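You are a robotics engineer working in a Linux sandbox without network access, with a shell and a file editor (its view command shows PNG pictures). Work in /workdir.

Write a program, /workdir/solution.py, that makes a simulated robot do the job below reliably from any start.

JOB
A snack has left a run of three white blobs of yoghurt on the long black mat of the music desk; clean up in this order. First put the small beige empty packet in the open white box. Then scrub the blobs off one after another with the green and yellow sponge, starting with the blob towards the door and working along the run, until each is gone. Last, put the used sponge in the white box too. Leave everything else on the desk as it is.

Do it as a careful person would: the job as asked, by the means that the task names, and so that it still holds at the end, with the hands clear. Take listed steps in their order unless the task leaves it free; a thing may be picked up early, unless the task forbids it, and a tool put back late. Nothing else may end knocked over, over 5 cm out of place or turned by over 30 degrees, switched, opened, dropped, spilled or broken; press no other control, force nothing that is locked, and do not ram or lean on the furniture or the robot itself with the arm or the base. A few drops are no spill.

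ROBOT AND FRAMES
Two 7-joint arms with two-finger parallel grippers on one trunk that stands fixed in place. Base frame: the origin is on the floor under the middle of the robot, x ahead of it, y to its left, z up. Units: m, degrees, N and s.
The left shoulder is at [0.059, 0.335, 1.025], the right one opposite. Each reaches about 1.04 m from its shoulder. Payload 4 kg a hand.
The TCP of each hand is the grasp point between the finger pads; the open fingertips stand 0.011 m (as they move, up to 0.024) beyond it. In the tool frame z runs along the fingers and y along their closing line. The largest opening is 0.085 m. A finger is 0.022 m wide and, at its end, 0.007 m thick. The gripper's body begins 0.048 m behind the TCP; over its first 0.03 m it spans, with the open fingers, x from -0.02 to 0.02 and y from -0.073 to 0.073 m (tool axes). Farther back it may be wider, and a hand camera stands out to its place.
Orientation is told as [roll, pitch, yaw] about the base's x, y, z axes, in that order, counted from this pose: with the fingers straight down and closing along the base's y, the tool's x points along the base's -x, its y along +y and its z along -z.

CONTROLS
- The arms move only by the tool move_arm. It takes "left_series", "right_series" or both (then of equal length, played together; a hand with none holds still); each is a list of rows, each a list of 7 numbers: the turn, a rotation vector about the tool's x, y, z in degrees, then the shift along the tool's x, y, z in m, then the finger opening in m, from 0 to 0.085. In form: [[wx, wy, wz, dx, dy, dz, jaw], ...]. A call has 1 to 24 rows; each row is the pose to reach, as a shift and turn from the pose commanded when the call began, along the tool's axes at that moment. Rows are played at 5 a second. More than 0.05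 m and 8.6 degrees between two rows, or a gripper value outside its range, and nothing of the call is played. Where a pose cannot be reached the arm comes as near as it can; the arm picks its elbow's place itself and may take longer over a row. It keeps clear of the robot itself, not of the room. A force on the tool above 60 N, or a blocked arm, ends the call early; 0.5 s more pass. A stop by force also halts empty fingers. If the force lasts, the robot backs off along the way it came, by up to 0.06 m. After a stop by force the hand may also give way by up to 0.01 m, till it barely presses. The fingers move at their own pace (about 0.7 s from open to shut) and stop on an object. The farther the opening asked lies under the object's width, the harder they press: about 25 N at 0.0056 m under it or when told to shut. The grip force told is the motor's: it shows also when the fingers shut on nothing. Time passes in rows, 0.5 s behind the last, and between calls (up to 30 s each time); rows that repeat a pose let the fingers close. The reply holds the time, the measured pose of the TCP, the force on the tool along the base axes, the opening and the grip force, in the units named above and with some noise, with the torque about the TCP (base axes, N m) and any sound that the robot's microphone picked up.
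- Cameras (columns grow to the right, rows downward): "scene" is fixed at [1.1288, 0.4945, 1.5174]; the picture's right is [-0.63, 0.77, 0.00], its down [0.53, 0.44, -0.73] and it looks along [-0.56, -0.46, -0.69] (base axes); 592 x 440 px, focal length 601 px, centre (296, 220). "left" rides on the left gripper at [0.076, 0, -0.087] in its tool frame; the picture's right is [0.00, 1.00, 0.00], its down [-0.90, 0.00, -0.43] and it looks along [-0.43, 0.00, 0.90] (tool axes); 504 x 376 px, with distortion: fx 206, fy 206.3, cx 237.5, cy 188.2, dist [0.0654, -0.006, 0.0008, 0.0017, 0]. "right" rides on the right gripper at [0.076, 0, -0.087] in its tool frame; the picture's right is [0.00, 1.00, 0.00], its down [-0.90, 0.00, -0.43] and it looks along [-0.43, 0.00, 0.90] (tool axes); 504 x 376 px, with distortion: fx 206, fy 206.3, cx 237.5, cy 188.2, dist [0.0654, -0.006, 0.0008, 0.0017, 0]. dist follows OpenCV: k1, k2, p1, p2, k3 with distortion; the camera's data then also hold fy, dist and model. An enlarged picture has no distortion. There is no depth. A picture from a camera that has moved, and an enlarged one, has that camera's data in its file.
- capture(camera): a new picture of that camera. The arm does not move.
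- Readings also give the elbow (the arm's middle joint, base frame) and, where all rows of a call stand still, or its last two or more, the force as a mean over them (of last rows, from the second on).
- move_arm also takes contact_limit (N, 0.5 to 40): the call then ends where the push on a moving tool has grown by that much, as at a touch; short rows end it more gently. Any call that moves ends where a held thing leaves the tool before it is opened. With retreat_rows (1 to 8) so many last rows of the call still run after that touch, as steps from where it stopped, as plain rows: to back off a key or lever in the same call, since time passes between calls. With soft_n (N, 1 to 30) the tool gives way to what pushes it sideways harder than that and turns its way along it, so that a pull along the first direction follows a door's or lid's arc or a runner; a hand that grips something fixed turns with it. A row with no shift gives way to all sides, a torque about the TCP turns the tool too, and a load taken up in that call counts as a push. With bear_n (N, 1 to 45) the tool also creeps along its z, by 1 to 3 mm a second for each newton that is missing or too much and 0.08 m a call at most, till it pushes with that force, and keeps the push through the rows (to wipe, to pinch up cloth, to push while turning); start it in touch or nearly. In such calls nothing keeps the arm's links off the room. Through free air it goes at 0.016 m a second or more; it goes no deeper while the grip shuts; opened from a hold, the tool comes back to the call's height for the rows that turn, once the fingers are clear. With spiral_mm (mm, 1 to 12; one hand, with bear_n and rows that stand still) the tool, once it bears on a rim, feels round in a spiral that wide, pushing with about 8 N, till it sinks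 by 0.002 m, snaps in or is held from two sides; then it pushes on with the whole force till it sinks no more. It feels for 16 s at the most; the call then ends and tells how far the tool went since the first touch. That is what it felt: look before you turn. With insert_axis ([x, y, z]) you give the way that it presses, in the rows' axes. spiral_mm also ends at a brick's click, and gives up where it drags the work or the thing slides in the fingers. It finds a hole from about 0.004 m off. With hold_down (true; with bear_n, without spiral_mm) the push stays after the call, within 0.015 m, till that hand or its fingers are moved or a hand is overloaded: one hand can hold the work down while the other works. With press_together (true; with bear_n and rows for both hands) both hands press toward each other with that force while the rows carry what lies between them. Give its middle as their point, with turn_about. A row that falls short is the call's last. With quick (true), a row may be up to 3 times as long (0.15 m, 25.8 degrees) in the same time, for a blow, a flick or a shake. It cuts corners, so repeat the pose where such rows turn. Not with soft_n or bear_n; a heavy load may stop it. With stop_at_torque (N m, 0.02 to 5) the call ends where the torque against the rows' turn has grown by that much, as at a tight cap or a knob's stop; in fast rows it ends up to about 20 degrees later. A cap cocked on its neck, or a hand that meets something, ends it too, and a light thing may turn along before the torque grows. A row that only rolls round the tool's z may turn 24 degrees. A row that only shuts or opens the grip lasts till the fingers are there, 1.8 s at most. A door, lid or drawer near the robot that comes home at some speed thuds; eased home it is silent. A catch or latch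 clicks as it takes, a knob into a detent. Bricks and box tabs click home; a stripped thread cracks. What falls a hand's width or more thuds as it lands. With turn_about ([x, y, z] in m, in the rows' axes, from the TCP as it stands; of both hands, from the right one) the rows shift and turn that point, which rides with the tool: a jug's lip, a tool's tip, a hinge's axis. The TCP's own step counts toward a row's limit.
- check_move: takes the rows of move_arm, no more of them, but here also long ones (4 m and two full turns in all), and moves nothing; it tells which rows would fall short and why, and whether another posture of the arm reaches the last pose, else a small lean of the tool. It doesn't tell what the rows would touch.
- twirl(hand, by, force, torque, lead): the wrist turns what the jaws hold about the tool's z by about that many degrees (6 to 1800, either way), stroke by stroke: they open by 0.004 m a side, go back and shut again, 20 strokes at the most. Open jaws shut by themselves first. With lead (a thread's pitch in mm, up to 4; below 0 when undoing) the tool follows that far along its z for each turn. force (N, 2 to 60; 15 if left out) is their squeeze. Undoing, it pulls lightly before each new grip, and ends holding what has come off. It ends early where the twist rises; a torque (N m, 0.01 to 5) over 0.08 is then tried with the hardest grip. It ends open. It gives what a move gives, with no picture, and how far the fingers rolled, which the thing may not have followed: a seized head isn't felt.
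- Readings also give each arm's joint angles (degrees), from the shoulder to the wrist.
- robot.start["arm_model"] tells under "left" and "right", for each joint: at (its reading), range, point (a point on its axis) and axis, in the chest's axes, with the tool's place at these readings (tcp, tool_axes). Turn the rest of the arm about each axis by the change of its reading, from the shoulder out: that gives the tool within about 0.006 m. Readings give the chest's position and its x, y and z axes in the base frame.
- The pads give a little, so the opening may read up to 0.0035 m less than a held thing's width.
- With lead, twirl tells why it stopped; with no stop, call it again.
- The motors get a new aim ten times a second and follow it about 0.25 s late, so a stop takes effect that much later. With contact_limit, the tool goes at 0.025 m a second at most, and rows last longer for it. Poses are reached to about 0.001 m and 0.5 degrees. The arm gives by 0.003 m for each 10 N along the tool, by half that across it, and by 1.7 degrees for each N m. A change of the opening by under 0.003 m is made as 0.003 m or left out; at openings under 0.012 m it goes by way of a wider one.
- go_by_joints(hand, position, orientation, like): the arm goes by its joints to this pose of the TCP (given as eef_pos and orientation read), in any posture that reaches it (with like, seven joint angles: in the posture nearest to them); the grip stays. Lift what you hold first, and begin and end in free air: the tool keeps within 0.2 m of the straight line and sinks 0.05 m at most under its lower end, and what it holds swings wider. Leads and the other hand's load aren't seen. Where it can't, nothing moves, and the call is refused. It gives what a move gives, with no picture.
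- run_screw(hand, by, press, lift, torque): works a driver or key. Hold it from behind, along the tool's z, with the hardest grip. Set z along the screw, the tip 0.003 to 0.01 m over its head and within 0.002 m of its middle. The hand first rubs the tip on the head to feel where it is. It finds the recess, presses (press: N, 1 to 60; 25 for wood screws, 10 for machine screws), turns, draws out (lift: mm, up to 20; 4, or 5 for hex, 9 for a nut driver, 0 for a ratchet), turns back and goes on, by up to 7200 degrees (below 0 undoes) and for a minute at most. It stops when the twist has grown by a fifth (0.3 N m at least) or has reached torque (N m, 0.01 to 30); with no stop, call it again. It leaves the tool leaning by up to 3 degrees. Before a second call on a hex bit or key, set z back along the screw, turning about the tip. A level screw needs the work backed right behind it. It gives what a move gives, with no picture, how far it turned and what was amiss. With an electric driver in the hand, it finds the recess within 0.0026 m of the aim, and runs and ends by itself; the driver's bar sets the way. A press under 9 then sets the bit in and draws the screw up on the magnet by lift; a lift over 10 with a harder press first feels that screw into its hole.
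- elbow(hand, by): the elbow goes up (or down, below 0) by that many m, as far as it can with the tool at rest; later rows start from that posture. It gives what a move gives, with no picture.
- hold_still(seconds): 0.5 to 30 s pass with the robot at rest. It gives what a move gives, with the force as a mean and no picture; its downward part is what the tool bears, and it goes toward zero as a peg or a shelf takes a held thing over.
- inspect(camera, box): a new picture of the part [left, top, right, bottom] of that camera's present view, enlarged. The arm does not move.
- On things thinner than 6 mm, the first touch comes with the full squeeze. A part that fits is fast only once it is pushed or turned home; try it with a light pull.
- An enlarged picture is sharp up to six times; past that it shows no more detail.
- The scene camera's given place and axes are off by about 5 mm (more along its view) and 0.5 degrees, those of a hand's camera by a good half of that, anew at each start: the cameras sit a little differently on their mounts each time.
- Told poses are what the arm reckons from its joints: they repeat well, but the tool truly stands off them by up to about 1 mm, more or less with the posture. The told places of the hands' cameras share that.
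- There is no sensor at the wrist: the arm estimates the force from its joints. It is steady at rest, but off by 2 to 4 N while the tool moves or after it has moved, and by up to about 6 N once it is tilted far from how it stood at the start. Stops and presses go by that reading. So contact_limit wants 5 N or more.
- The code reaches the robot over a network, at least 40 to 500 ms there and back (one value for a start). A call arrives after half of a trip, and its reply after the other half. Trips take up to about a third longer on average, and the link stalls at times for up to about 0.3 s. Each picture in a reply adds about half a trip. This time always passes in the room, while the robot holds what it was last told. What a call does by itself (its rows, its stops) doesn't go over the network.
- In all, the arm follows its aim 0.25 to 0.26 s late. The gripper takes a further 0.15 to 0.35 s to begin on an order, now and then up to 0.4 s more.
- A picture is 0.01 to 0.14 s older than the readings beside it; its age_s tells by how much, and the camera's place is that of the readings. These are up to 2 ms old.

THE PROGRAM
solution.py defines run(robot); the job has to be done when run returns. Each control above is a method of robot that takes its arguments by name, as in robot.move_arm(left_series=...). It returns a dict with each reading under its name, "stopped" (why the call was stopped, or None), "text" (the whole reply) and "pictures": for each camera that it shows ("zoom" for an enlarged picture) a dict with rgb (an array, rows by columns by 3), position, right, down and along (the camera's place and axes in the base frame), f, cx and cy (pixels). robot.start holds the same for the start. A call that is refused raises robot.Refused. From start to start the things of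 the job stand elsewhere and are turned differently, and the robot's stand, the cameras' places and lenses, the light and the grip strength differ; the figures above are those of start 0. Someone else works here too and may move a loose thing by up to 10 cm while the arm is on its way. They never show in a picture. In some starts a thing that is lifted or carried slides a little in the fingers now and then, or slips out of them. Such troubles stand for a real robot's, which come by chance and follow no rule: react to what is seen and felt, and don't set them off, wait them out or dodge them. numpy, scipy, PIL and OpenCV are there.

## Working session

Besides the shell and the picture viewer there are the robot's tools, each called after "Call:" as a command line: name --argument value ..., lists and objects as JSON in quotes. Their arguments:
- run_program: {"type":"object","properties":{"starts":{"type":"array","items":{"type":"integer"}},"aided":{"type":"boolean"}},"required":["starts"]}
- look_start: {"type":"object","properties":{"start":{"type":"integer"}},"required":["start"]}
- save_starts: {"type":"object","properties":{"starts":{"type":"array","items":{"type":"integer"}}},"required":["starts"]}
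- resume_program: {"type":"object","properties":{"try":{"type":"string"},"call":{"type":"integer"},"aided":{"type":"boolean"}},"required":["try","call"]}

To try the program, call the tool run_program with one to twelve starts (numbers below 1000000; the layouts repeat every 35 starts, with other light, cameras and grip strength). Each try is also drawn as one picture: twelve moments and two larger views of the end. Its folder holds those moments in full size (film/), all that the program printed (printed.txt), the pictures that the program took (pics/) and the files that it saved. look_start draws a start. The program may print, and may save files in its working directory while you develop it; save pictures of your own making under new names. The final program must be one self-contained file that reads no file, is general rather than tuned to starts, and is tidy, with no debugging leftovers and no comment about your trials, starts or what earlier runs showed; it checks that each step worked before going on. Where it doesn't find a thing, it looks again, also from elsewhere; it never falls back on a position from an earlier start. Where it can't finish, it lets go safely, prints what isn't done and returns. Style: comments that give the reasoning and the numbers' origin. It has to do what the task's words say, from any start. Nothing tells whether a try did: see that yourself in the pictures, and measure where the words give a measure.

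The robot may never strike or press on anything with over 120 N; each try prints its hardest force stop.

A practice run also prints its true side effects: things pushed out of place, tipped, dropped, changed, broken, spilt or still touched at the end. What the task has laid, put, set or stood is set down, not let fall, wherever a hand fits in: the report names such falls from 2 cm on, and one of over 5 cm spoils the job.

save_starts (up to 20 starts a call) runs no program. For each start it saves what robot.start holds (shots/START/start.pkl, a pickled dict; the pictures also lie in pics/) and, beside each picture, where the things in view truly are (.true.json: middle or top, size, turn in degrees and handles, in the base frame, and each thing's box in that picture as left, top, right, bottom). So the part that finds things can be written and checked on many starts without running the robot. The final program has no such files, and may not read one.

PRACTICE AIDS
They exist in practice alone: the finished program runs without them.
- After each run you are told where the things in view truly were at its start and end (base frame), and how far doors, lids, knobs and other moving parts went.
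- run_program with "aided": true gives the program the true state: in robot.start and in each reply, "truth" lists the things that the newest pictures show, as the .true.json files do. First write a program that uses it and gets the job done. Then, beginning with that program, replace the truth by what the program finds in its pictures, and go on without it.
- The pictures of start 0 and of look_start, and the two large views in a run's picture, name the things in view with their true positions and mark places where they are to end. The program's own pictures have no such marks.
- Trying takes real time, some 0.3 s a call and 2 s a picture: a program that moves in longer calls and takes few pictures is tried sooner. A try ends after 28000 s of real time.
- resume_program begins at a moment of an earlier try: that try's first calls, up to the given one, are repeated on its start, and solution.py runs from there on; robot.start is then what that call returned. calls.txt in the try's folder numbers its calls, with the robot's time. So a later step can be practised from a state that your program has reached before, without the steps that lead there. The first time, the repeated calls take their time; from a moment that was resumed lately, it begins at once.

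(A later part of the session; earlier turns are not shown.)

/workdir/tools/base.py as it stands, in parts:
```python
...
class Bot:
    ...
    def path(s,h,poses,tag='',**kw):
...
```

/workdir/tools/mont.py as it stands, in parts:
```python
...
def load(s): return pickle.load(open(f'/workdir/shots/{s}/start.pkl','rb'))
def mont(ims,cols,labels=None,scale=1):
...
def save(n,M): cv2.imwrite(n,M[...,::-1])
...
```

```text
truly, parts that move: cooler power button slides from 0 (shut) to 1 (open) mm: -0 at the start, -0 to -0 on the way, -0 at the end; cooler speed button slides from 0 (shut) to 1 (open) mm: -0 at the start, -0 to -0 on the way, -0 at the end; microphone turns from 0 (shut) to 60 (open) degrees: 0 at the start, 0 to 0 on the way, 0 at the end; high b piano key turns from 0 (shut) to 3 (open) degrees: -0 at the start, -0 to -0 on the way, -0 at the end; highest c piano key turns from 0 (shut) to 3 (open) degrees: -0 at the start, -0 to -0 on the way, -0 at the end; high a piano key turns from 0 (shut) to 3 (open) degrees: -0 at the start, -0 to -0 on the way, -0 at the end; highest d piano key turns from 0 (shut) to 3 (open) degrees: -0 at the start, -0 to -0 on the way, -0 at the end; high g piano key turns from 0 (shut) to 3 (open) degrees: -0 at the start, -0 to -0 on the way, -0 at the end
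[-109.2, 17.2, -130.6, 112.6, 40.6, 40.5, 140.1] [0.4999, -0.2991, 1.15] [0.1, -44.7, 0.2]
time_s: 12.3
left_eef_pos: [0.5086, 0.1924, 1.0526]
left_orientation: [0.0, 0.0, 0.0]
left_wrist_force: [-0.3, 1.4, 0.0]
left_wrist_torque: [-0.19, -0.24, 0.09]
left_width: 0.0851
left_grip_force: 0.1
left_joint angles: [-11.0, 29.1, -47.2, 76.1, 21.0, 83.7, 145.2]
left_elbow: [0.2548, 0.3759, 1.395]
right_eef_pos: [0.5797, -0.3002, 0.9803]
right_orientation: [0.2, 34.9, -160.0]
right_wrist_force: [0.6, 1.0, -1.1]
right_wrist_torque: [-0.21, 0.13, -0.14]
right_width: 0.0851
right_grip_force: 0.0
right_joint angles: [-29.1, 17.8, -30.4, 112.9, -10.9, 19.2, 31.7]
right_elbow: [0.167, -0.3969, 1.4261]
chest position: [-0.0001, -0.0002, 1.0249]
chest axes: [[1.0, 0.0, 0.0], [0.0, 1.0, 0.0], [0.0, 0.0, 1.0]]
time_s: 27.0
left_eef_pos: [0.5799, 0.1002, 1.0001]
left_orientation: [0.0, 34.9, 179.8]
left_wrist_force: [0.0, 1.2, 1.3]
left_wrist_torque: [-0.02, 0.06, -0.01]
left_width: 0.0851
left_grip_force: 0.1
left_joint angles: [57.3, 21.7, 32.4, 102.5, 10.7, 28.4, -37.9]
left_elbow: [0.151, 0.2, 1.4141]
right_eef_pos: [0.5501, -0.4492, 0.9492]
right_orientation: [0.0, 30.0, -160.1]
right_wrist_force: [-0.3, 0.5, -0.1]
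right_wrist_torque: [-0.27, -0.08, 0.09]
right_width: 0.0851
right_grip_force: 0.1
right_joint angles: [-55.2, 25.2, -38.8, 109.0, -8.9, 28.2, 49.2]
right_elbow: [0.1552, -0.4781, 1.4071]
chest position: [-0.0001, -0.0002, 1.0249]
chest axes: [[1.0, 0.0, 0.0], [0.0, 1.0, 0.0], [0.0, 0.0, 1.0]]

start 23: the program ran to its end; ended at 42 s after 18 calls; force stops 0; side effects: none; picture: runs/009_start23/film.png
truly, at the start (base frame, m): empty packet middle [0.838, -0.233, 0.761], turned -4.0 degrees; storage box middle [0.745, 0.194, 0.778], turned 53.0 degrees; sponge middle [0.815, -0.04, 0.769]; cooler power button middle [0.413, 0.389, 0.76], slid to -0.0 (shut 0.0, open 0.001); cooler speed button middle [0.381, 0.418, 0.76], slid to -0.0 (shut 0.0, open 0.001)
truly, at the end (base frame, m): empty packet middle [0.838, -0.233, 0.761], turned -4.0 degrees; storage box middle [0.745, 0.194, 0.778], turned 53.0 degrees; sponge middle [0.815, -0.04, 0.769]; cooler power button middle [0.413, 0.389, 0.76], slid to -0.0 (shut 0.0, open 0.001); phone middle [0.791, -0.544, 0.755], turned -92.0 degrees; cooler speed button middle [0.381, 0.418, 0.76], slid to -0.0 (shut 0.0, open 0.001); desk mat middle [0.794, -0.056, 0.751], turned -90.0 degrees; tablet wake button middle [0.864, 0.443, 0.821], slid to -0.0 (shut 0.0, open 0.001); cooler cool button middle [0.35, 0.448, 0.76], slid to -0.0 (shut 0.0, open 0.001); guitar pick middle [0.888, -0.485, 0.753], turned -60.0 degrees; microphone middle [0.994, 0.166, 0.945], turned to 0.0 degrees (shut 0.0, open 60.0); lowest g piano key middle [0.973, 0.195, 0.793], turned to -0.0 degrees (shut 0.0, open 3.0); lowest a piano key middle [0.973, 0.17, 0.793], turned to -0.0 degrees (shut 0.0, open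 3.0); lowest f piano key middle [0.974, 0.22, 0.793], turned to -0.0 degrees (shut 0.0, open 3.0); lowest b piano key middle [0.973, 0.145, 0.793], turned to -0.0 degrees (shut 0.0, open 3.0); lowest e piano key middle [0.975, 0.239, 0.793], turned to -0.0 degrees (shut 0.0, open 3.0)
truly, parts that move: cooler power button slides from 0 (shut) to 1 (open) mm: -0 at the start, -0 to -0 on the way, -0 at the end; cooler speed button slides from 0 (shut) to 1 (open) mm: -0 at the start, -0 to -0 on the way, -0 at the end; high a piano key turns from 0 (shut) to 3 (open) degrees: -0 at the start, -0 to -0 on the way, -0 at the end; high g piano key turns from 0 (shut) to 3 (open) degrees: -0 at the start, -0 to -0 on the way, -0 at the end; high b piano key turns from 0 (shut) to 3 (open) degrees: -0 at the start, -0 to -0 on the way, -0 at the end; high f piano key turns from 0 (shut) to 3 (open) degrees: -0 at the start, -0 to -0 on the way, -0 at the end; highest c piano key turns from 0 (shut) to 3 (open) degrees: -0 at the start, -0 to -0 on the way, -0 at the end; high e piano key turns from 0 (shut) to 3 (open) degrees: -0 at the start, -0 to -0 on the way, -0 at the end
[-103.0, 19.5, -128.0, 113.0, 46.3, 42.7, 134.5] [0.5002, -0.2998, 1.1506] [0.3, -45.2, -0.2]
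time_s: 11.6
left_eef_pos: [0.4337, 0.1524, 1.0958]
left_orientation: [0.0, 0.0, 0.0]
left_wrist_force: [0.1, -0.3, -1.2]
left_wrist_torque: [-0.02, 0.14, -0.01]
left_width: 0.0851
left_grip_force: 0.1
left_joint angles: [8.4, 15.4, -22.9, 80.6, 6.0, 85.2, 148.9]
left_elbow: [0.169, 0.3201, 1.431]
right_eef_pos: [0.5797, -0.3003, 0.9795]
right_orientation: [0.0, 35.1, -160.2]
right_wrist_force: [0.5, 1.4, 2.0]
right_wrist_torque: [-0.41, 0.67, -0.08]
right_width: 0.0851
right_grip_force: 0.0
right_joint angles: [-29.5, 18.0, -30.8, 113.2, -11.1, 18.8, 32.0]
right_elbow: [0.167, -0.3979, 1.426]
chest position: [-0.0, 0.0001, 1.0249]
chest axes: [[1.0, 0.0, 0.0], [0.0, 1.0, 0.0], [0.0, 0.0, 1.0]]
time_s: 28.5
left_eef_pos: [0.5801, 0.0998, 1.0]
left_orientation: [-0.3, 34.8, 179.5]
left_wrist_force: [1.6, -1.9, -3.0]
left_wrist_torque: [-0.02, -0.07, 0.17]
left_width: 0.0851
left_grip_force: 0.0
left_joint angles: [58.0, 22.0, 33.2, 102.3, 10.0, 28.6, -37.1]
left_elbow: [0.151, 0.1971, 1.4141]
right_eef_pos: [0.551, -0.4495, 0.9507]
right_orientation: [0.2, 30.0, -159.9]
right_wrist_force: [0.9, -0.3, 1.3]
right_wrist_torque: [0.03, 0.37, 0.21]
right_width: 0.0851
right_grip_force: 0.1
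right_joint angles: [-55.0, 25.1, -38.6, 108.8, -8.8, 28.4, 49.2]
right_elbow: [0.1549, -0.477, 1.407]
chest position: [-0.0, 0.0001, 1.0249]
chest axes: [[1.0, 0.0, 0.0], [0.0, 1.0, 0.0], [0.0, 0.0, 1.0]]

start 25: the program ran to its end; ended at 40 s after 18 calls; force stops 0; side effects: none; picture: runs/009_start25/film.png
truly, at the start (base frame, m): empty packet middle [0.743, -0.098, 0.761], turned -129.0 degrees; storage box middle [0.683, 0.329, 0.778], turned 108.0 degrees; sponge middle [0.715, 0.06, 0.769]
truly, at the end (base frame, m): empty packet middle [0.743, -0.098, 0.761], turned -129.0 degrees; storage box middle [0.683, 0.329, 0.778], turned 108.0 degrees; sponge middle [0.715, 0.06, 0.769]; phone middle [0.691, -0.444, 0.755], turned -92.0 degrees; desk mat middle [0.694, 0.044, 0.751], turned -90.0 degrees; microphone middle [0.894, 0.266, 0.945], turned to 0.0 degrees (shut 0.0, open 60.0); low d piano key middle [0.873, 0.201, 0.793], turned to -0.0 degrees (shut 0.0, open 3.0); low e piano key middle [0.872, 0.175, 0.793], turned to -0.0 degrees (shut 0.0, open 3.0); low f piano key middle [0.871, 0.157, 0.793], turned to -0.0 degrees (shut 0.0, open 3.0); low c piano key middle [0.873, 0.226, 0.793], turned to -0.0 degrees (shut 0.0, open 3.0); lowest b piano key middle [0.873, 0.245, 0.793], turned to -0.0 degrees (shut 0.0, open 3.0); low g piano key middle [0.87, 0.132, 0.793], turned to -0.0 degrees (shut 0.0, open 3.0); lowest a piano key middle [0.873, 0.27, 0.793], turned to -0.0 degrees (shut 0.0, open 3.0); low a piano key middle [0.87, 0.107, 0.793], turned to -0.0 degrees (shut 0.0, open 3.0); guitar pick middle [0.788, -0.385, 0.753], turned -60.0 degrees; black laptop lid middle [0.756, -0.613, 0.771], turned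 to -0.0 degrees (shut 0.0, open 104.0)
truly, parts that move: highest f piano key turns from 0 (shut) to 3 (open) degrees: -0 at the start, -0 to -0 on the way, -0 at the end; highest e piano key turns from 0 (shut) to 3 (open) degrees: -0 at the start, -0 to -0 on the way, -0 at the end; highest d piano key turns from 0 (shut) to 3 (open) degrees: -0 at the start, -0 to -0 on the way, -0 at the end; highest g piano key turns from 0 (shut) to 3 (open) degrees: -0 at the start, -0 to -0 on the way, -0 at the end; highest c piano key turns from 0 (shut) to 3 (open) degrees: -0 at the start, -0 to -0 on the way, -0 at the end; high b piano key turns from 0 (shut) to 3 (open) degrees: -0 at the start, -0 to -0 on the way, -0 at the end; highest a piano key turns from 0 (shut) to 3 (open) degrees: -0 at the start, -0 to -0 on the way, -0 at the end; high a piano key turns from 0 (shut) to 3 (open) degrees: -0 at the start, -0 to -0 on the way, -0 at the end
[-10.1, -11.4, -13.3, 113.5, 0.1, 32.8, 175.8] [0.5001, -0.3002, 1.1498] [0.3, -44.9, -0.2]
time_s: 12.0
left_eef_pos: [0.4249, 0.1757, 1.0956]
left_orientation: [0.0, 0.0, 0.0]
left_wrist_force: [0.3, 0.5, 0.7]
left_wrist_torque: [-0.15, 0.26, 0.28]
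left_width: 0.0852
left_grip_force: 0.0
left_joint angles: [2.7, 13.2, -25.9, 83.7, 5.7, 84.4, 151.4]
left_elbow: [0.1539, 0.332, 1.435]
right_eef_pos: [0.5795, -0.2998, 0.9797]
right_orientation: [-0.1, 34.9, -160.0]
right_wrist_force: [1.8, -0.8, -0.8]
right_wrist_torque: [-0.06, 0.13, 0.07]
right_width: 0.0852
right_grip_force: 0.0
right_joint angles: [-30.0, 18.1, -31.3, 112.9, -10.8, 19.3, 31.9]
right_elbow: [0.1672, -0.3991, 1.426]
chest position: [0.0001, -0.0, 1.0247]
chest axes: [[1.0, 0.0, 0.0], [0.0, 1.0, 0.0], [0.0, 0.0, 1.0]]
time_s: 28.1
left_eef_pos: [0.5797, 0.0999, 1.0001]
left_orientation: [-0.4, 34.9, 179.7]
left_wrist_force: [-3.0, -1.1, 1.3]
left_wrist_torque: [-0.13, -0.06, 0.27]
left_width: 0.0852
left_grip_force: 0.1
left_joint angles: [59.4, 22.3, 35.0, 102.3, 8.8, 28.7, -36.3]
left_elbow: [0.149, 0.193, 1.4131]
right_eef_pos: [0.5511, -0.4494, 0.9499]
right_orientation: [0.0, 29.9, -160.1]
right_wrist_force: [1.5, 0.1, -1.2]
right_wrist_torque: [0.11, 0.21, -0.1]
right_width: 0.0852
right_grip_force: 0.0
right_joint angles: [-55.0, 25.3, -38.7, 108.6, -8.4, 28.5, 48.8]
right_elbow: [0.1562, -0.478, 1.4068]
chest position: [0.0001, -0.0, 1.0247]
chest axes: [[1.0, 0.0, 0.0], [0.0, 1.0, 0.0], [0.0, 0.0, 1.0]]

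start 30: the program ran to its end; ended at 41 s after 18 calls; force stops 0; side effects: none; picture: runs/009_start30/film.png
truly, at the start (base frame, m): empty packet middle [0.66, -0.216, 0.761], turned 136.0 degrees; storage box middle [0.69, 0.395, 0.778], turned -171.0 degrees; sponge middle [0.765, 0.06, 0.769]; cooler power button middle [0.363, 0.489, 0.76], slid to -0.0 (shut 0.0, open 0.001)
truly, at the end (base frame, m): empty packet middle [0.66, -0.216, 0.761], turned 136.0 degrees; storage box middle [0.69, 0.395, 0.778], turned -171.0 degrees; sponge middle [0.765, 0.06, 0.769]; phone middle [0.741, -0.444, 0.755], turned -91.0 degrees; desk mat middle [0.744, 0.044, 0.751], turned -90.0 degrees; microphone middle [0.944, 0.266, 0.945], turned to 0.0 degrees (shut 0.0, open 60.0); short adapter cable middle [0.826, -0.001, 0.757], turned -90.0 degrees; low d piano key middle [0.923, 0.201, 0.793], turned to -0.0 degrees (shut 0.0, open 3.0); low e piano key middle [0.922, 0.176, 0.793], turned to -0.0 degrees (shut 0.0, open 3.0); low f piano key middle [0.921, 0.157, 0.793], turned to -0.0 degrees (shut 0.0, open 3.0); low c piano key middle [0.923, 0.227, 0.793], turned to -0.0 degrees (shut 0.0, open 3.0); black laptop lid middle [0.806, -0.613, 0.771], turned to -0.0 degrees (shut 0.0, open 104.0); lowest b piano key middle [0.923, 0.245, 0.793], turned to -0.0 degrees (shut 0.0, open 3.0); low g piano key middle [0.92, 0.132, 0.793], turned to -0.0 degrees (shut 0.0, open 3.0); guitar pick middle [0.838, -0.385, 0.753], turned -60.0 degrees; black laptop middle [0.806, -0.611, 0.759], turned 2.0 degrees
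truly, parts that move: cooler power button slides from 0 (shut) to 1 (open) mm: -0 at the start, -0 to -0 on the way, -0 at the end; highest e piano key turns from 0 (shut) to 3 (open) degrees: -0 at the start, -0 to -0 on the way, -0 at the end; highest f piano key turns from 0 (shut) to 3 (open) degrees: -0 at the start, -0 to -0 on the way, -0 at the end; highest d piano key turns from 0 (shut) to 3 (open) degrees: -0 at the start, -0 to -0 on the way, -0 at the end; highest c piano key turns from 0 (shut) to 3 (open) degrees: -0 at the start, -0 to -0 on the way, -0 at the end; highest g piano key turns from 0 (shut) to 3 (open) degrees: -0 at the start, -0 to -0 on the way, -0 at the end; high b piano key turns from 0 (shut) to 3 (open) degrees: -0 at the start, -0 to -0 on the way, -0 at the end; highest a piano key turns from 0 (shut) to 3 (open) degrees: -0 at the start, -0 to -0 on the way, -0 at the end
[-9.9, -11.5, -13.4, 113.5, 0.7, 32.9, 175.5] [0.5001, -0.2996, 1.15] [-0.2, -44.9, 0.3]
time_s: 12.8
left_eef_pos: [0.3992, 0.2283, 1.1065]
left_orientation: [0.0, 0.0, 0.0]
left_wrist_force: [-0.4, -0.6, -0.5]
left_wrist_torque: [0.11, -0.13, 0.05]
left_width: 0.0851
left_grip_force: 0.0
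left_joint angles: [-40.7, 32.8, -97.1, 87.9, 32.7, 95.6, 125.9]
left_elbow: [0.2209, 0.485, 1.3818]
right_eef_pos: [0.5802, -0.2997, 0.9802]
right_orientation: [0.0, 34.9, -160.0]
right_wrist_force: [-1.0, 0.8, -0.8]
right_wrist_torque: [-0.19, -0.27, 0.06]
right_width: 0.0851
right_grip_force: 0.0
right_joint angles: [-28.6, 17.9, -29.6, 112.8, -12.3, 19.4, 33.1]
right_elbow: [0.168, -0.3961, 1.426]
chest position: [-0.0001, 0.0001, 1.0247]
chest axes: [[1.0, 0.0, 0.0], [0.0, 1.0, 0.0], [0.0, 0.0, 1.0]]
time_s: 27.1
left_eef_pos: [0.5801, 0.0997, 0.9994]
left_orientation: [-0.2, 35.1, 179.7]
left_wrist_force: [-1.1, -1.8, -0.1]
left_wrist_torque: [0.18, -0.09, 0.11]
left_width: 0.0851
left_grip_force: 0.1
left_joint angles: [58.3, 22.0, 33.5, 102.6, 10.6, 28.2, -37.9]
left_elbow: [0.15, 0.1959, 1.4141]
right_eef_pos: [0.5498, -0.4504, 0.9502]
right_orientation: [0.0, 30.1, -159.8]
right_wrist_force: [-0.2, 0.9, -2.0]
right_wrist_torque: [-0.16, -0.37, 0.04]
right_width: 0.0851
right_grip_force: 0.1
right_joint angles: [-55.1, 25.1, -38.2, 108.8, -9.9, 28.6, 50.8]
right_elbow: [0.1551, -0.478, 1.4072]
chest position: [-0.0001, 0.0001, 1.0247]
chest axes: [[1.0, 0.0, 0.0], [0.0, 1.0, 0.0], [0.0, 0.0, 1.0]]
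```

```bash
cd /workdir && ls && cat tools/base.py && cat tools/geo.py && cat tools/mont.py && cat tools/zm.py && ls runs | tail -20 && nproc && free -g
```

```text
pics
runs
shots
solution.py
start0
tools
view
import numpy as np, cv2, pickle
from scipy.spatial.transform import Rotation as Rot
R0=np.diag([-1.,1.,-1.])
def rot(o): return Rot.from_euler('xyz',o,degrees=True).as_matrix()@R0
def ori(R): return Rot.from_matrix(R@R0).as_euler('xyz',degrees=True)
def att(yaw,pitch=0,roll=0):
    # yaw about z, then pitch about the closing line (positive: camera side up), roll about tool x
    return Rot.from_euler('ZYX',[yaw,pitch,roll],degrees=True).as_matrix()@R0
class Bot:
    def __init__(s,robot):
        s.r=robot; s.st=robot.start; s.a={}; s.jaw={}; s.p={}
        for h in('left','right'):
            o=s.st[h+'_orientation']; y=o[2]
            if h=='left' and y<-45: y+=360
            if h=='right' and y>45: y-=360
            s.a[h]=np.array([y,o[1],o[0]]); s.jaw[h]=min(.085,s.st[h+'_width']); s.p[h]=np.array(s.st[h+'_eef_pos'])
    def show(s,h,tag=''):
        st=s.st
        print(tag,st['time_s'],h,st[h+'_eef_pos'],st[h+'_orientation'],'F',st[h+'_wrist_force'],'T',st[h+'_wrist_torque'],'w',st[h+'_width'],'g',st[h+'_grip_force'],'q',st[h+'_joint angles'],st['stopped'],{k:v for k,v in st.items() if not k.startswith(('left','right','chest')) and k not in('text','stopped','truth','pictures','time_s')})
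    def path(s,h,poses,tag='',**kw):
        Ra=att(*s.a[h]);p0=s.p[h]
        rows=[[float(x) for x in [*Rot.from_matrix(Ra.T@att(*a)).as_rotvec(degrees=True),*(Ra.T@(np.array(p)-p0)),j]] for p,a,j in poses]
        s.st=s.r.move_arm(**{h+'_series':rows},**kw)
        s.p[h],s.a[h],s.jaw[h]=np.array(poses[-1][0],float),np.array(poses[-1][1],float),poses[-1][2]
        if s.st['stopped'] or 'bear_n' in kw or np.linalg.norm(s.p[h]-s.st[h+'_eef_pos'])>0.004:
            s.p[h]=np.array(s.st[h+'_eef_pos']); o=s.st[h+'_orientation']
            s.a[h]=np.array([s.a[h][0]+(o[2]-s.a[h][0]+180)%360-180,o[1],o[0]])
        s.show(h,tag); return s.st
    def go(s,h,p=None,a=None,jaw=None,step=0.04,tag='',**kw):
        p=s.p[h] if p is None else np.array(p,float); a=s.a[h] if a is None else np.array(a,float); jaw=s.jaw[h] if jaw is None else jaw
        p0,a0=s.p[h],s.a[h]
        n=int(max(np.linalg.norm(p-p0)/step,np.abs(a-a0).sum()/7.5))+1
        P=[(p0+(p-p0)*k/n,a0+(a-a0)*k/n,jaw) for k in range(1,n+1)]
        for i in range(0,n,20):
            s.path(h,P[i:i+20],tag,**kw)
            if s.st['stopped']: break
        return s.st
    def zoom(s,cam,pt,half):
        pic=s.r.capture(camera=cam)['pictures'][cam]
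        d=np.array(pt)-pic['position']; z=d@pic['along']
        u=pic['cx']+pic['f']*(d@pic['right'])/z; v=pic['cy']+pic['f']*(d@pic['down'])/z; k=half*pic['f']/z
        H,W=pic['rgb'].shape[:2]
        return s.r.inspect(camera=cam,box=[int(max(0,u-k*1.34)),int(max(0,v-k)),int(min(W,u+k*1.34)),int(min(H,v+k))])['pictures']['zoom']
    def truth(s,name):
        for src in (s.st,s.r.start):
            t=src.get('truth')
            if isinstance(t,dict): t=t['things']
            for x in t or []:
                if x['name']==name: return x
import numpy as np, cv2
def project(pic,P):
    d=np.asarray(P,float)-pic['position']
    z=d@pic['along']; x=(d@pic['right'])/z; y=(d@pic['down'])/z
    if 'dist' in pic:
        k1,k2,p1,p2,k3=pic['dist']; r=x*x+y*y; g=1+r*(k1+r*(k2+r*k3))
        x,y=x*g+2*p1*x*y+p2*(r+2*x*x),y*g+p1*(r+2*y*y)+2*p2*x*y
    return np.stack([pic['cx']+pic['f']*x,pic['cy']+pic.get('fy',pic['f'])*y],-1)
def ortho(pic,z,x0=0.5,x1=1.0,y0=-0.6,y1=0.6,res=0.001):
    X,Y=np.meshgrid(np.arange(x1,x0,-res),np.arange(y1,y0,-res),indexing='ij')
    uv=project(pic,np.stack([X,Y,np.full_like(X,z)],-1)).astype(np.float32)-0.5
    return cv2.remap(pic['rgb'],uv[...,0],uv[...,1],cv2.INTER_LINEAR)
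def loadpic(f):
    import json
    p=json.load(open(f.replace('.png','.json'))); p={k:(np.array(v) if isinstance(v,list) else v) for k,v in p.items()}
    p['rgb']=np.ascontiguousarray(cv2.imread(f)[...,::-1]); return p
import pickle,sys,numpy as np,cv2
def load(s): return pickle.load(open(f'/workdir/shots/{s}/start.pkl','rb'))
def mont(ims,cols,labels=None,scale=1):
    h=max(i.shape[0] for i in ims); w=max(i.shape[1] for i in ims)
    rows=(len(ims)+cols-1)//cols
    M=np.zeros((rows*h,cols*w,3),np.uint8)
    for k,i in enumerate(ims):
        i=np.ascontiguousarray(i.copy())
        if labels: cv2.putText(i,str(labels[k]),(5,22),0,0.7,(255,0,0),2)
        M[k//cols*h:k//cols*h+i.shape[0],k%cols*w:k%cols*w+i.shape[1]]=i
    if scale!=1: M=cv2.resize(M,None,fx=scale,fy=scale,interpolation=cv2.INTER_AREA if scale<1 else cv2.INTER_CUBIC)
    return M
def save(n,M): cv2.imwrite(n,M[...,::-1])
if __name__=='__main__':
    cam=sys.argv[1]; ss=list(range(int(sys.argv[2]),int(sys.argv[3])))
    save(f'/workdir/view/m_{cam}_{ss[0]}.png',mont([load(s)['pictures'][cam]['rgb'] for s in ss],3,ss))
import sys,glob,cv2
sys.path.insert(0,'/workdir/tools')
from mont import *
d=sorted(glob.glob(f'/workdir/runs/{sys.argv[1]}*'))[0]
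pat=sys.argv[2] if len(sys.argv)>2 else ''
fs=[f for f in sorted(glob.glob(d+f'/pics/*{pat}*.png')) if '/000_' not in f]
if len(sys.argv)>3: fs=eval('fs['+sys.argv[3]+']')
cols=3 if len(fs)<=9 else 4
save('/workdir/view/a.png',mont([cv2.imread(f)[...,::-1] for f in fs],cols,[f.split('/')[-1] for f in fs],1 if cols==3 else 0.75))
print(len(fs))
002_start1
004_start0
005_start0
006_start0
007_start0
008_start1
008_start2
008_start4
009_start0
009_start11
009_start14
009_start15
009_start16
009_start18
009_start2
009_start23
009_start25
009_start30
009_start5
009_start9
2
               total        used        free      shared  buff/cache   available
Mem:               3           0           3           0           0           3
Swap:              0           0           0
```

```bash
cd /workdir && cat /tmp/exp.py; ls runs/009_start0 runs/009_start0/pics; cat shots/0/pics/*scene*.true.json | head -150
```

```text
def run(robot):
    b=Bot(robot); b.show=lambda *a:None
    out={}
    def cap(h,k):
        r=robot.capture(camera=h); out[k]=r['pictures'][h]; out.setdefault('truth',{}).update({t['name']:t for t in (r['truth']['things'] if isinstance(r['truth'],dict) else r['truth'])})
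    b.go('right',[0.5,-0.3,1.15],[0,-45,0]); cap('right','door'); print(b.st['right_joint angles'],b.st['right_eef_pos'],b.st['right_orientation'])
    b.go('right',[0.5,-0.3,1.05],[0,0,0])
    st=robot.go_by_joints(hand='right',position=[0.58,-0.3,0.98],orientation=[0,35,-160],like=[-10,35,0,85,0,25,0]); b.st=st; print(st['text'][:900])
    b.p['right']=np.array(st['right_eef_pos']); b.a['right']=np.array([-160.,35,0])
    cap('right','rsurvey')
    b.go('right',[0.64,-0.15,0.87],[-140,30,0]); cap('right','rnear')
    b.go('right',[0.55,-0.45,0.95],[-160,30,0])
    st=robot.go_by_joints(hand='left',position=[0.58,0.1,1.0],orientation=[0,35,180],like=[20,35,0,85,0,25,0]); b.st=st; print(st['text'][:900])
    b.p['left']=np.array(st['left_eef_pos']); b.a['left']=np.array([180.,35,0])
    cap('left','lsurvey')
    b.go('left',[0.62,-0.05,0.87],[180,30,0]); cap('left','lnear')
    b.go('left',[0.66,0.05,0.87],[90,30,0]); cap('left','lside')
    B=out['truth']['storage box']['centre']
    b.go('left',[B[0]-0.04,B[1],0.9],[180,30,0]); cap('left','lbox')
    b.go('left',[0.6,0.2,0.93],[180,75,0]); cap('left','lmic')
    pickle.dump(out,open('out.pkl','wb'))
runs/009_start0:
calls.txt
film
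film.png
out.pkl
pics
printed.txt
solution.py

runs/009_start0/pics:
000_left.json
000_left.png
000_right.json
000_right.png
000_scene.json
000_scene.png
002_right.json
002_right.png
006_right.json
006_right.png
008_right.json
008_right.png
013_left.json
013_left.png
015_left.json
015_left.png
018_left.json
018_left.png
020_left.json
020_left.png
023_left.json
023_left.png
{"time_s": 0.0, "things": [{"name": "empty packet", "centre": [0.783, -0.176, 0.761], "size": [0.07, 0.044, 0.016], "yaw": 13.0, "tilt": 0, "foot_top_z": [0.753, 0.769], "box": [88, 245, 137, 287]}, {"name": "storage box", "centre": [0.719, 0.316, 0.778], "size": [0.15, 0.135, 0.05], "yaw": 142.0, "tilt": 0, "foot_top_z": [0.753, 0.803], "box": [315, 340, 450, 440]}, {"name": "sponge", "centre": [0.765, 0.01, 0.769], "corners": [[0.795, -0.035, 0.756], [0.795, 0.055, 0.756], [0.735, 0.055, 0.756], [0.735, -0.035, 0.782]], "top_z": 0.785, "box": [162, 280, 232, 344]}, {"name": "cooler power button", "centre": [0.363, 0.439, 0.76], "handles": [[0.363, 0.439, 0.762]], "moves": "slides", "axis": [0.0, 0.0, -1.0], "now": -0.0, "shut_open": [0.0, 0.001], "box": [552, 289, 572, 299]}, {"name": "cooler speed button", "centre": [0.331, 0.468, 0.76], "handles": [[0.331, 0.468, 0.762]], "moves": "slides", "axis": [0.0, 0.0, -1.0], "now": -0.0, "shut_open": [0.0, 0.001], "box": [577, 287, 592, 296]}, {"name": "desk mat", "centre": [0.744, -0.006, 0.751], "size": [0.893, 0.254, 0.003], "yaw": -90.0, "tilt": 0, "foot_top_z": [0.75, 0.753], "box": [26, 161, 489, 440]}, {"name": "cooler cool button", "centre": [0.3, 0.498, 0.76], "handles": [[0.3, 0.498, 0.762]], "moves": "slides", "axis": [0.0, 0.0, -1.0], "now": -0.0, "shut_open": [0.0, 0.001]}]}
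```

```bash
cd /workdir && cat > /tmp/m.py <<'E'
import sys,pickle
sys.path.insert(0,'tools')
from mont import *
o=pickle.load(open(f'runs/009_start{sys.argv[1]}/out.pkl','rb'))
ks=[k for k in o if k!='truth']
save('view/a.png',mont([o[k]['rgb'] for k in ks],3,ks))
for k,v in o['truth'].items(): print(k,{a:b for a,b in v.items() if a in('centre','size','yaw')})
print({k:v for k,v in o['door'].items() if k!='rgb'})
E
python3 /tmp/m.py 0
```

```text
empty packet {'centre': [0.783, -0.176, 0.761], 'size': [0.07, 0.044, 0.016], 'yaw': 13.0}
storage box {'centre': [0.719, 0.316, 0.778], 'size': [0.15, 0.135, 0.05], 'yaw': 142.0}
sponge {'centre': [0.765, 0.01, 0.769]}
cooler power button {'centre': [0.363, 0.439, 0.76]}
cooler speed button {'centre': [0.331, 0.468, 0.76]}
cooler cool button {'centre': [0.3, 0.498, 0.76]}
phone {'centre': [0.741, -0.494, 0.755], 'size': [0.076, 0.151, 0.01], 'yaw': -91.0}
guitar pick {'centre': [0.838, -0.435, 0.753], 'size': [0.022, 0.027, 0.001], 'yaw': -60.0}
high b piano key {'centre': [0.914, -0.294, 0.794]}
highest c piano key {'centre': [0.915, -0.313, 0.794]}
high a piano key {'centre': [0.914, -0.27, 0.794]}
highest d piano key {'centre': [0.915, -0.339, 0.794]}
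high g piano key {'centre': [0.915, -0.245, 0.794]}
highest e piano key {'centre': [0.914, -0.364, 0.794]}
highest f piano key {'centre': [0.912, -0.383, 0.794]}
high f piano key {'centre': [0.915, -0.22, 0.794]}
highest g piano key {'centre': [0.912, -0.408, 0.794]}
high e piano key {'centre': [0.917, -0.201, 0.794]}
desk mat {'centre': [0.744, -0.006, 0.751], 'size': [0.893, 0.254, 0.003], 'yaw': -90.0}
short adapter cable {'centre': [0.826, -0.051, 0.757], 'size': [0.068, 0.032, 0.01], 'yaw': -90.0}
high c piano key {'centre': [0.917, -0.15, 0.794]}
medium b piano key {'centre': [0.917, -0.131, 0.793]}
high d piano key {'centre': [0.917, -0.176, 0.794]}
medium a piano key {'centre': [0.917, -0.106, 0.793]}
medium g piano key {'centre': [0.917, -0.081, 0.793]}
medium f piano key {'centre': [0.918, -0.057, 0.793]}
medium e piano key {'centre': [0.919, -0.038, 0.793]}
black laptop lid {'centre': [0.806, -0.663, 0.771]}
black laptop {'centre': [0.806, -0.661, 0.759], 'size': [0.356, 0.246, 0.018], 'yaw': 2.0}
microphone {'centre': [0.944, 0.216, 0.945]}
low g piano key {'centre': [0.92, 0.082, 0.793]}
low f piano key {'centre': [0.921, 0.107, 0.793]}
low a piano key {'centre': [0.92, 0.057, 0.793]}
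low e piano key {'centre': [0.922, 0.126, 0.793]}
low b piano key {'centre': [0.92, 0.032, 0.793]}
microphone mute button {'centre': [0.963, 0.228, 0.985]}
low d piano key {'centre': [0.923, 0.151, 0.793]}
medium d piano key {'centre': [0.92, -0.012, 0.793]}
medium c piano key {'centre': [0.92, 0.013, 0.793]}
tablet wake button {'centre': [0.814, 0.493, 0.821]}
modulation wheel {'centre': [0.908, 0.39, 0.791]}
lowest d piano key {'centre': [0.926, 0.314, 0.793]}
lowest e piano key {'centre': [0.925, 0.289, 0.793]}
lowest c piano key {'centre': [0.926, 0.34, 0.793]}
lowest f piano key {'centre': [0.924, 0.27, 0.793]}
lowest g piano key {'centre': [0.923, 0.245, 0.793]}
pitch wheel {'centre': [0.909, 0.43, 0.791]}
lowest a piano key {'centre': [0.923, 0.22, 0.793]}
tablet {'centre': [0.749, 0.588, 0.818], 'size': [0.254, 0.176, 0.008], 'yaw': -54.0}
lowest b piano key {'centre': [0.923, 0.195, 0.793]}
low c piano key {'centre': [0.923, 0.177, 0.793]}
{'position': array([ 0.3856, -0.3001,  1.1572]), 'right': array([-4.3e-03,  1.0e+00,  3.0e-04]), 'down': array([0.3339, 0.0011, 0.9426]), 'along': array([ 0.9426,  0.0042, -0.3339]), 'f': 206.0, 'cx': 237.5, 'cy': 188.2, 'fy': 206.3, 'dist': array([ 0.0654, -0.006 ,  0.0008,  0.0017,  0.    ]), 'model': 'radial', 'age_s': 0.034}
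```

View /workdir/view/a.png

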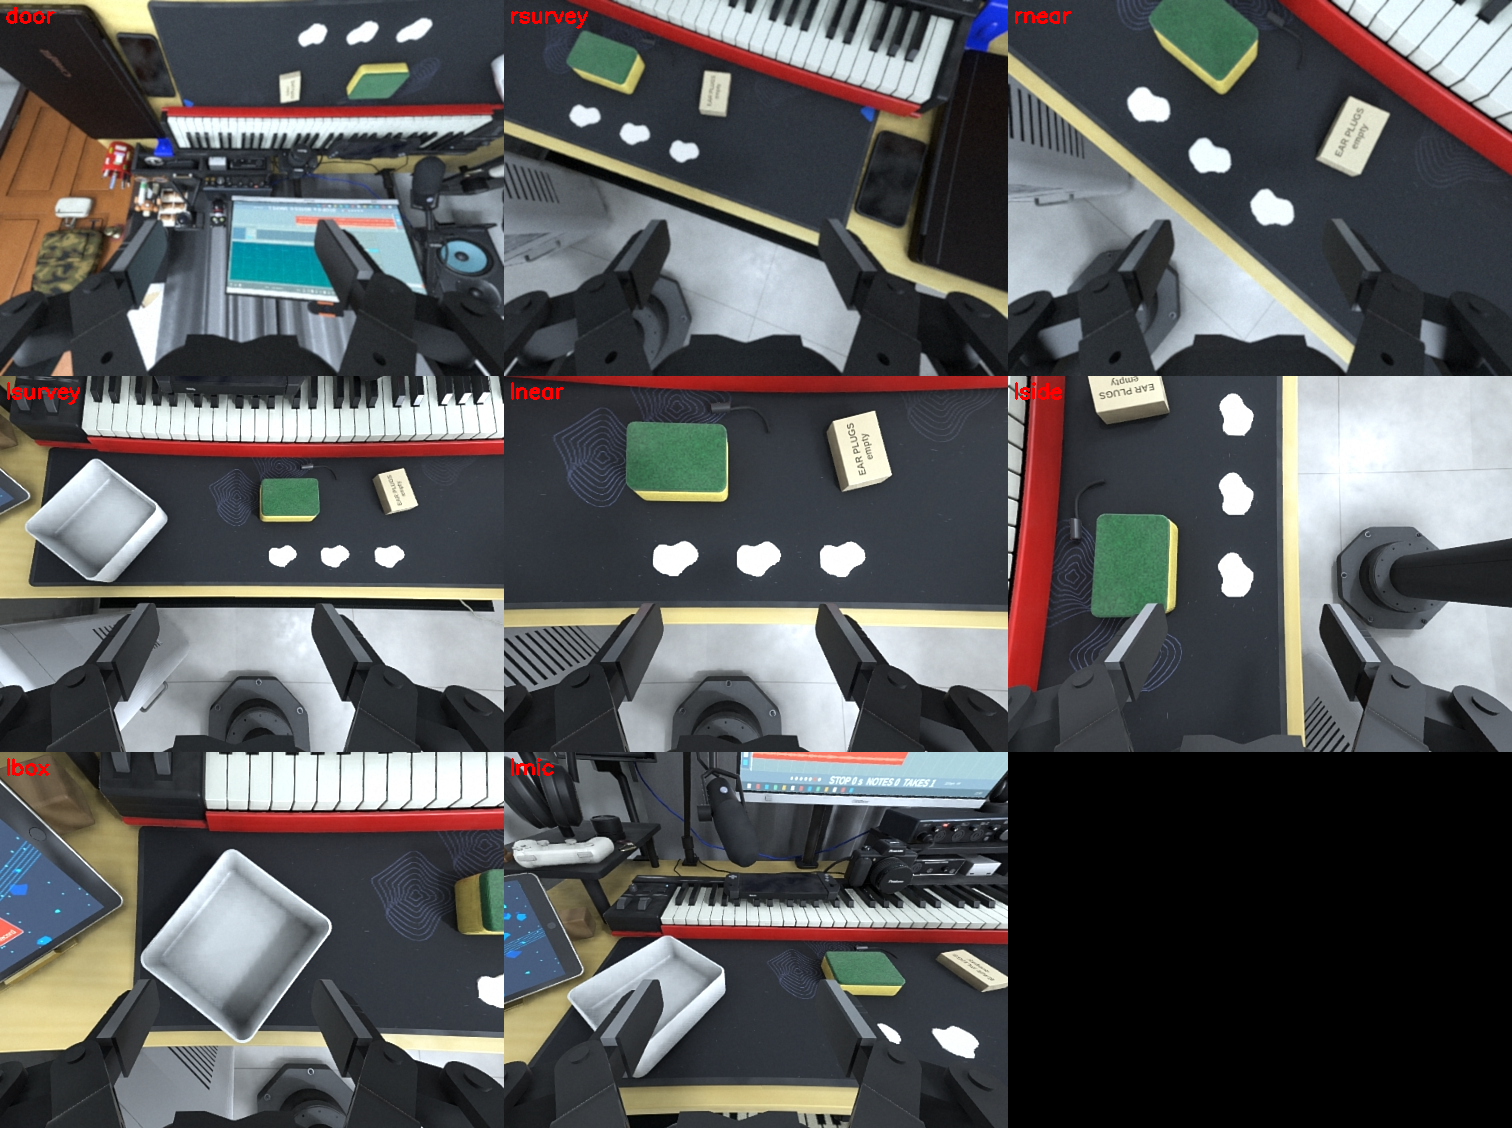

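```bash
cd /workdir && cat > /tmp/m2.py <<'E'
import sys,pickle
sys.path.insert(0,'tools')
from mont import *
S=[0,2,5,9,11,14,15,16,18,23,25,30]
k=sys.argv[1]
save(f'view/{k}.png',mont([pickle.load(open(f'runs/009_start{s}/out.pkl','rb'))[k]['rgb'] for s in S],3,S))
E
python3 /tmp/m2.py lsurvey; python3 /tmp/m2.py door
```

```text
(no output)
```

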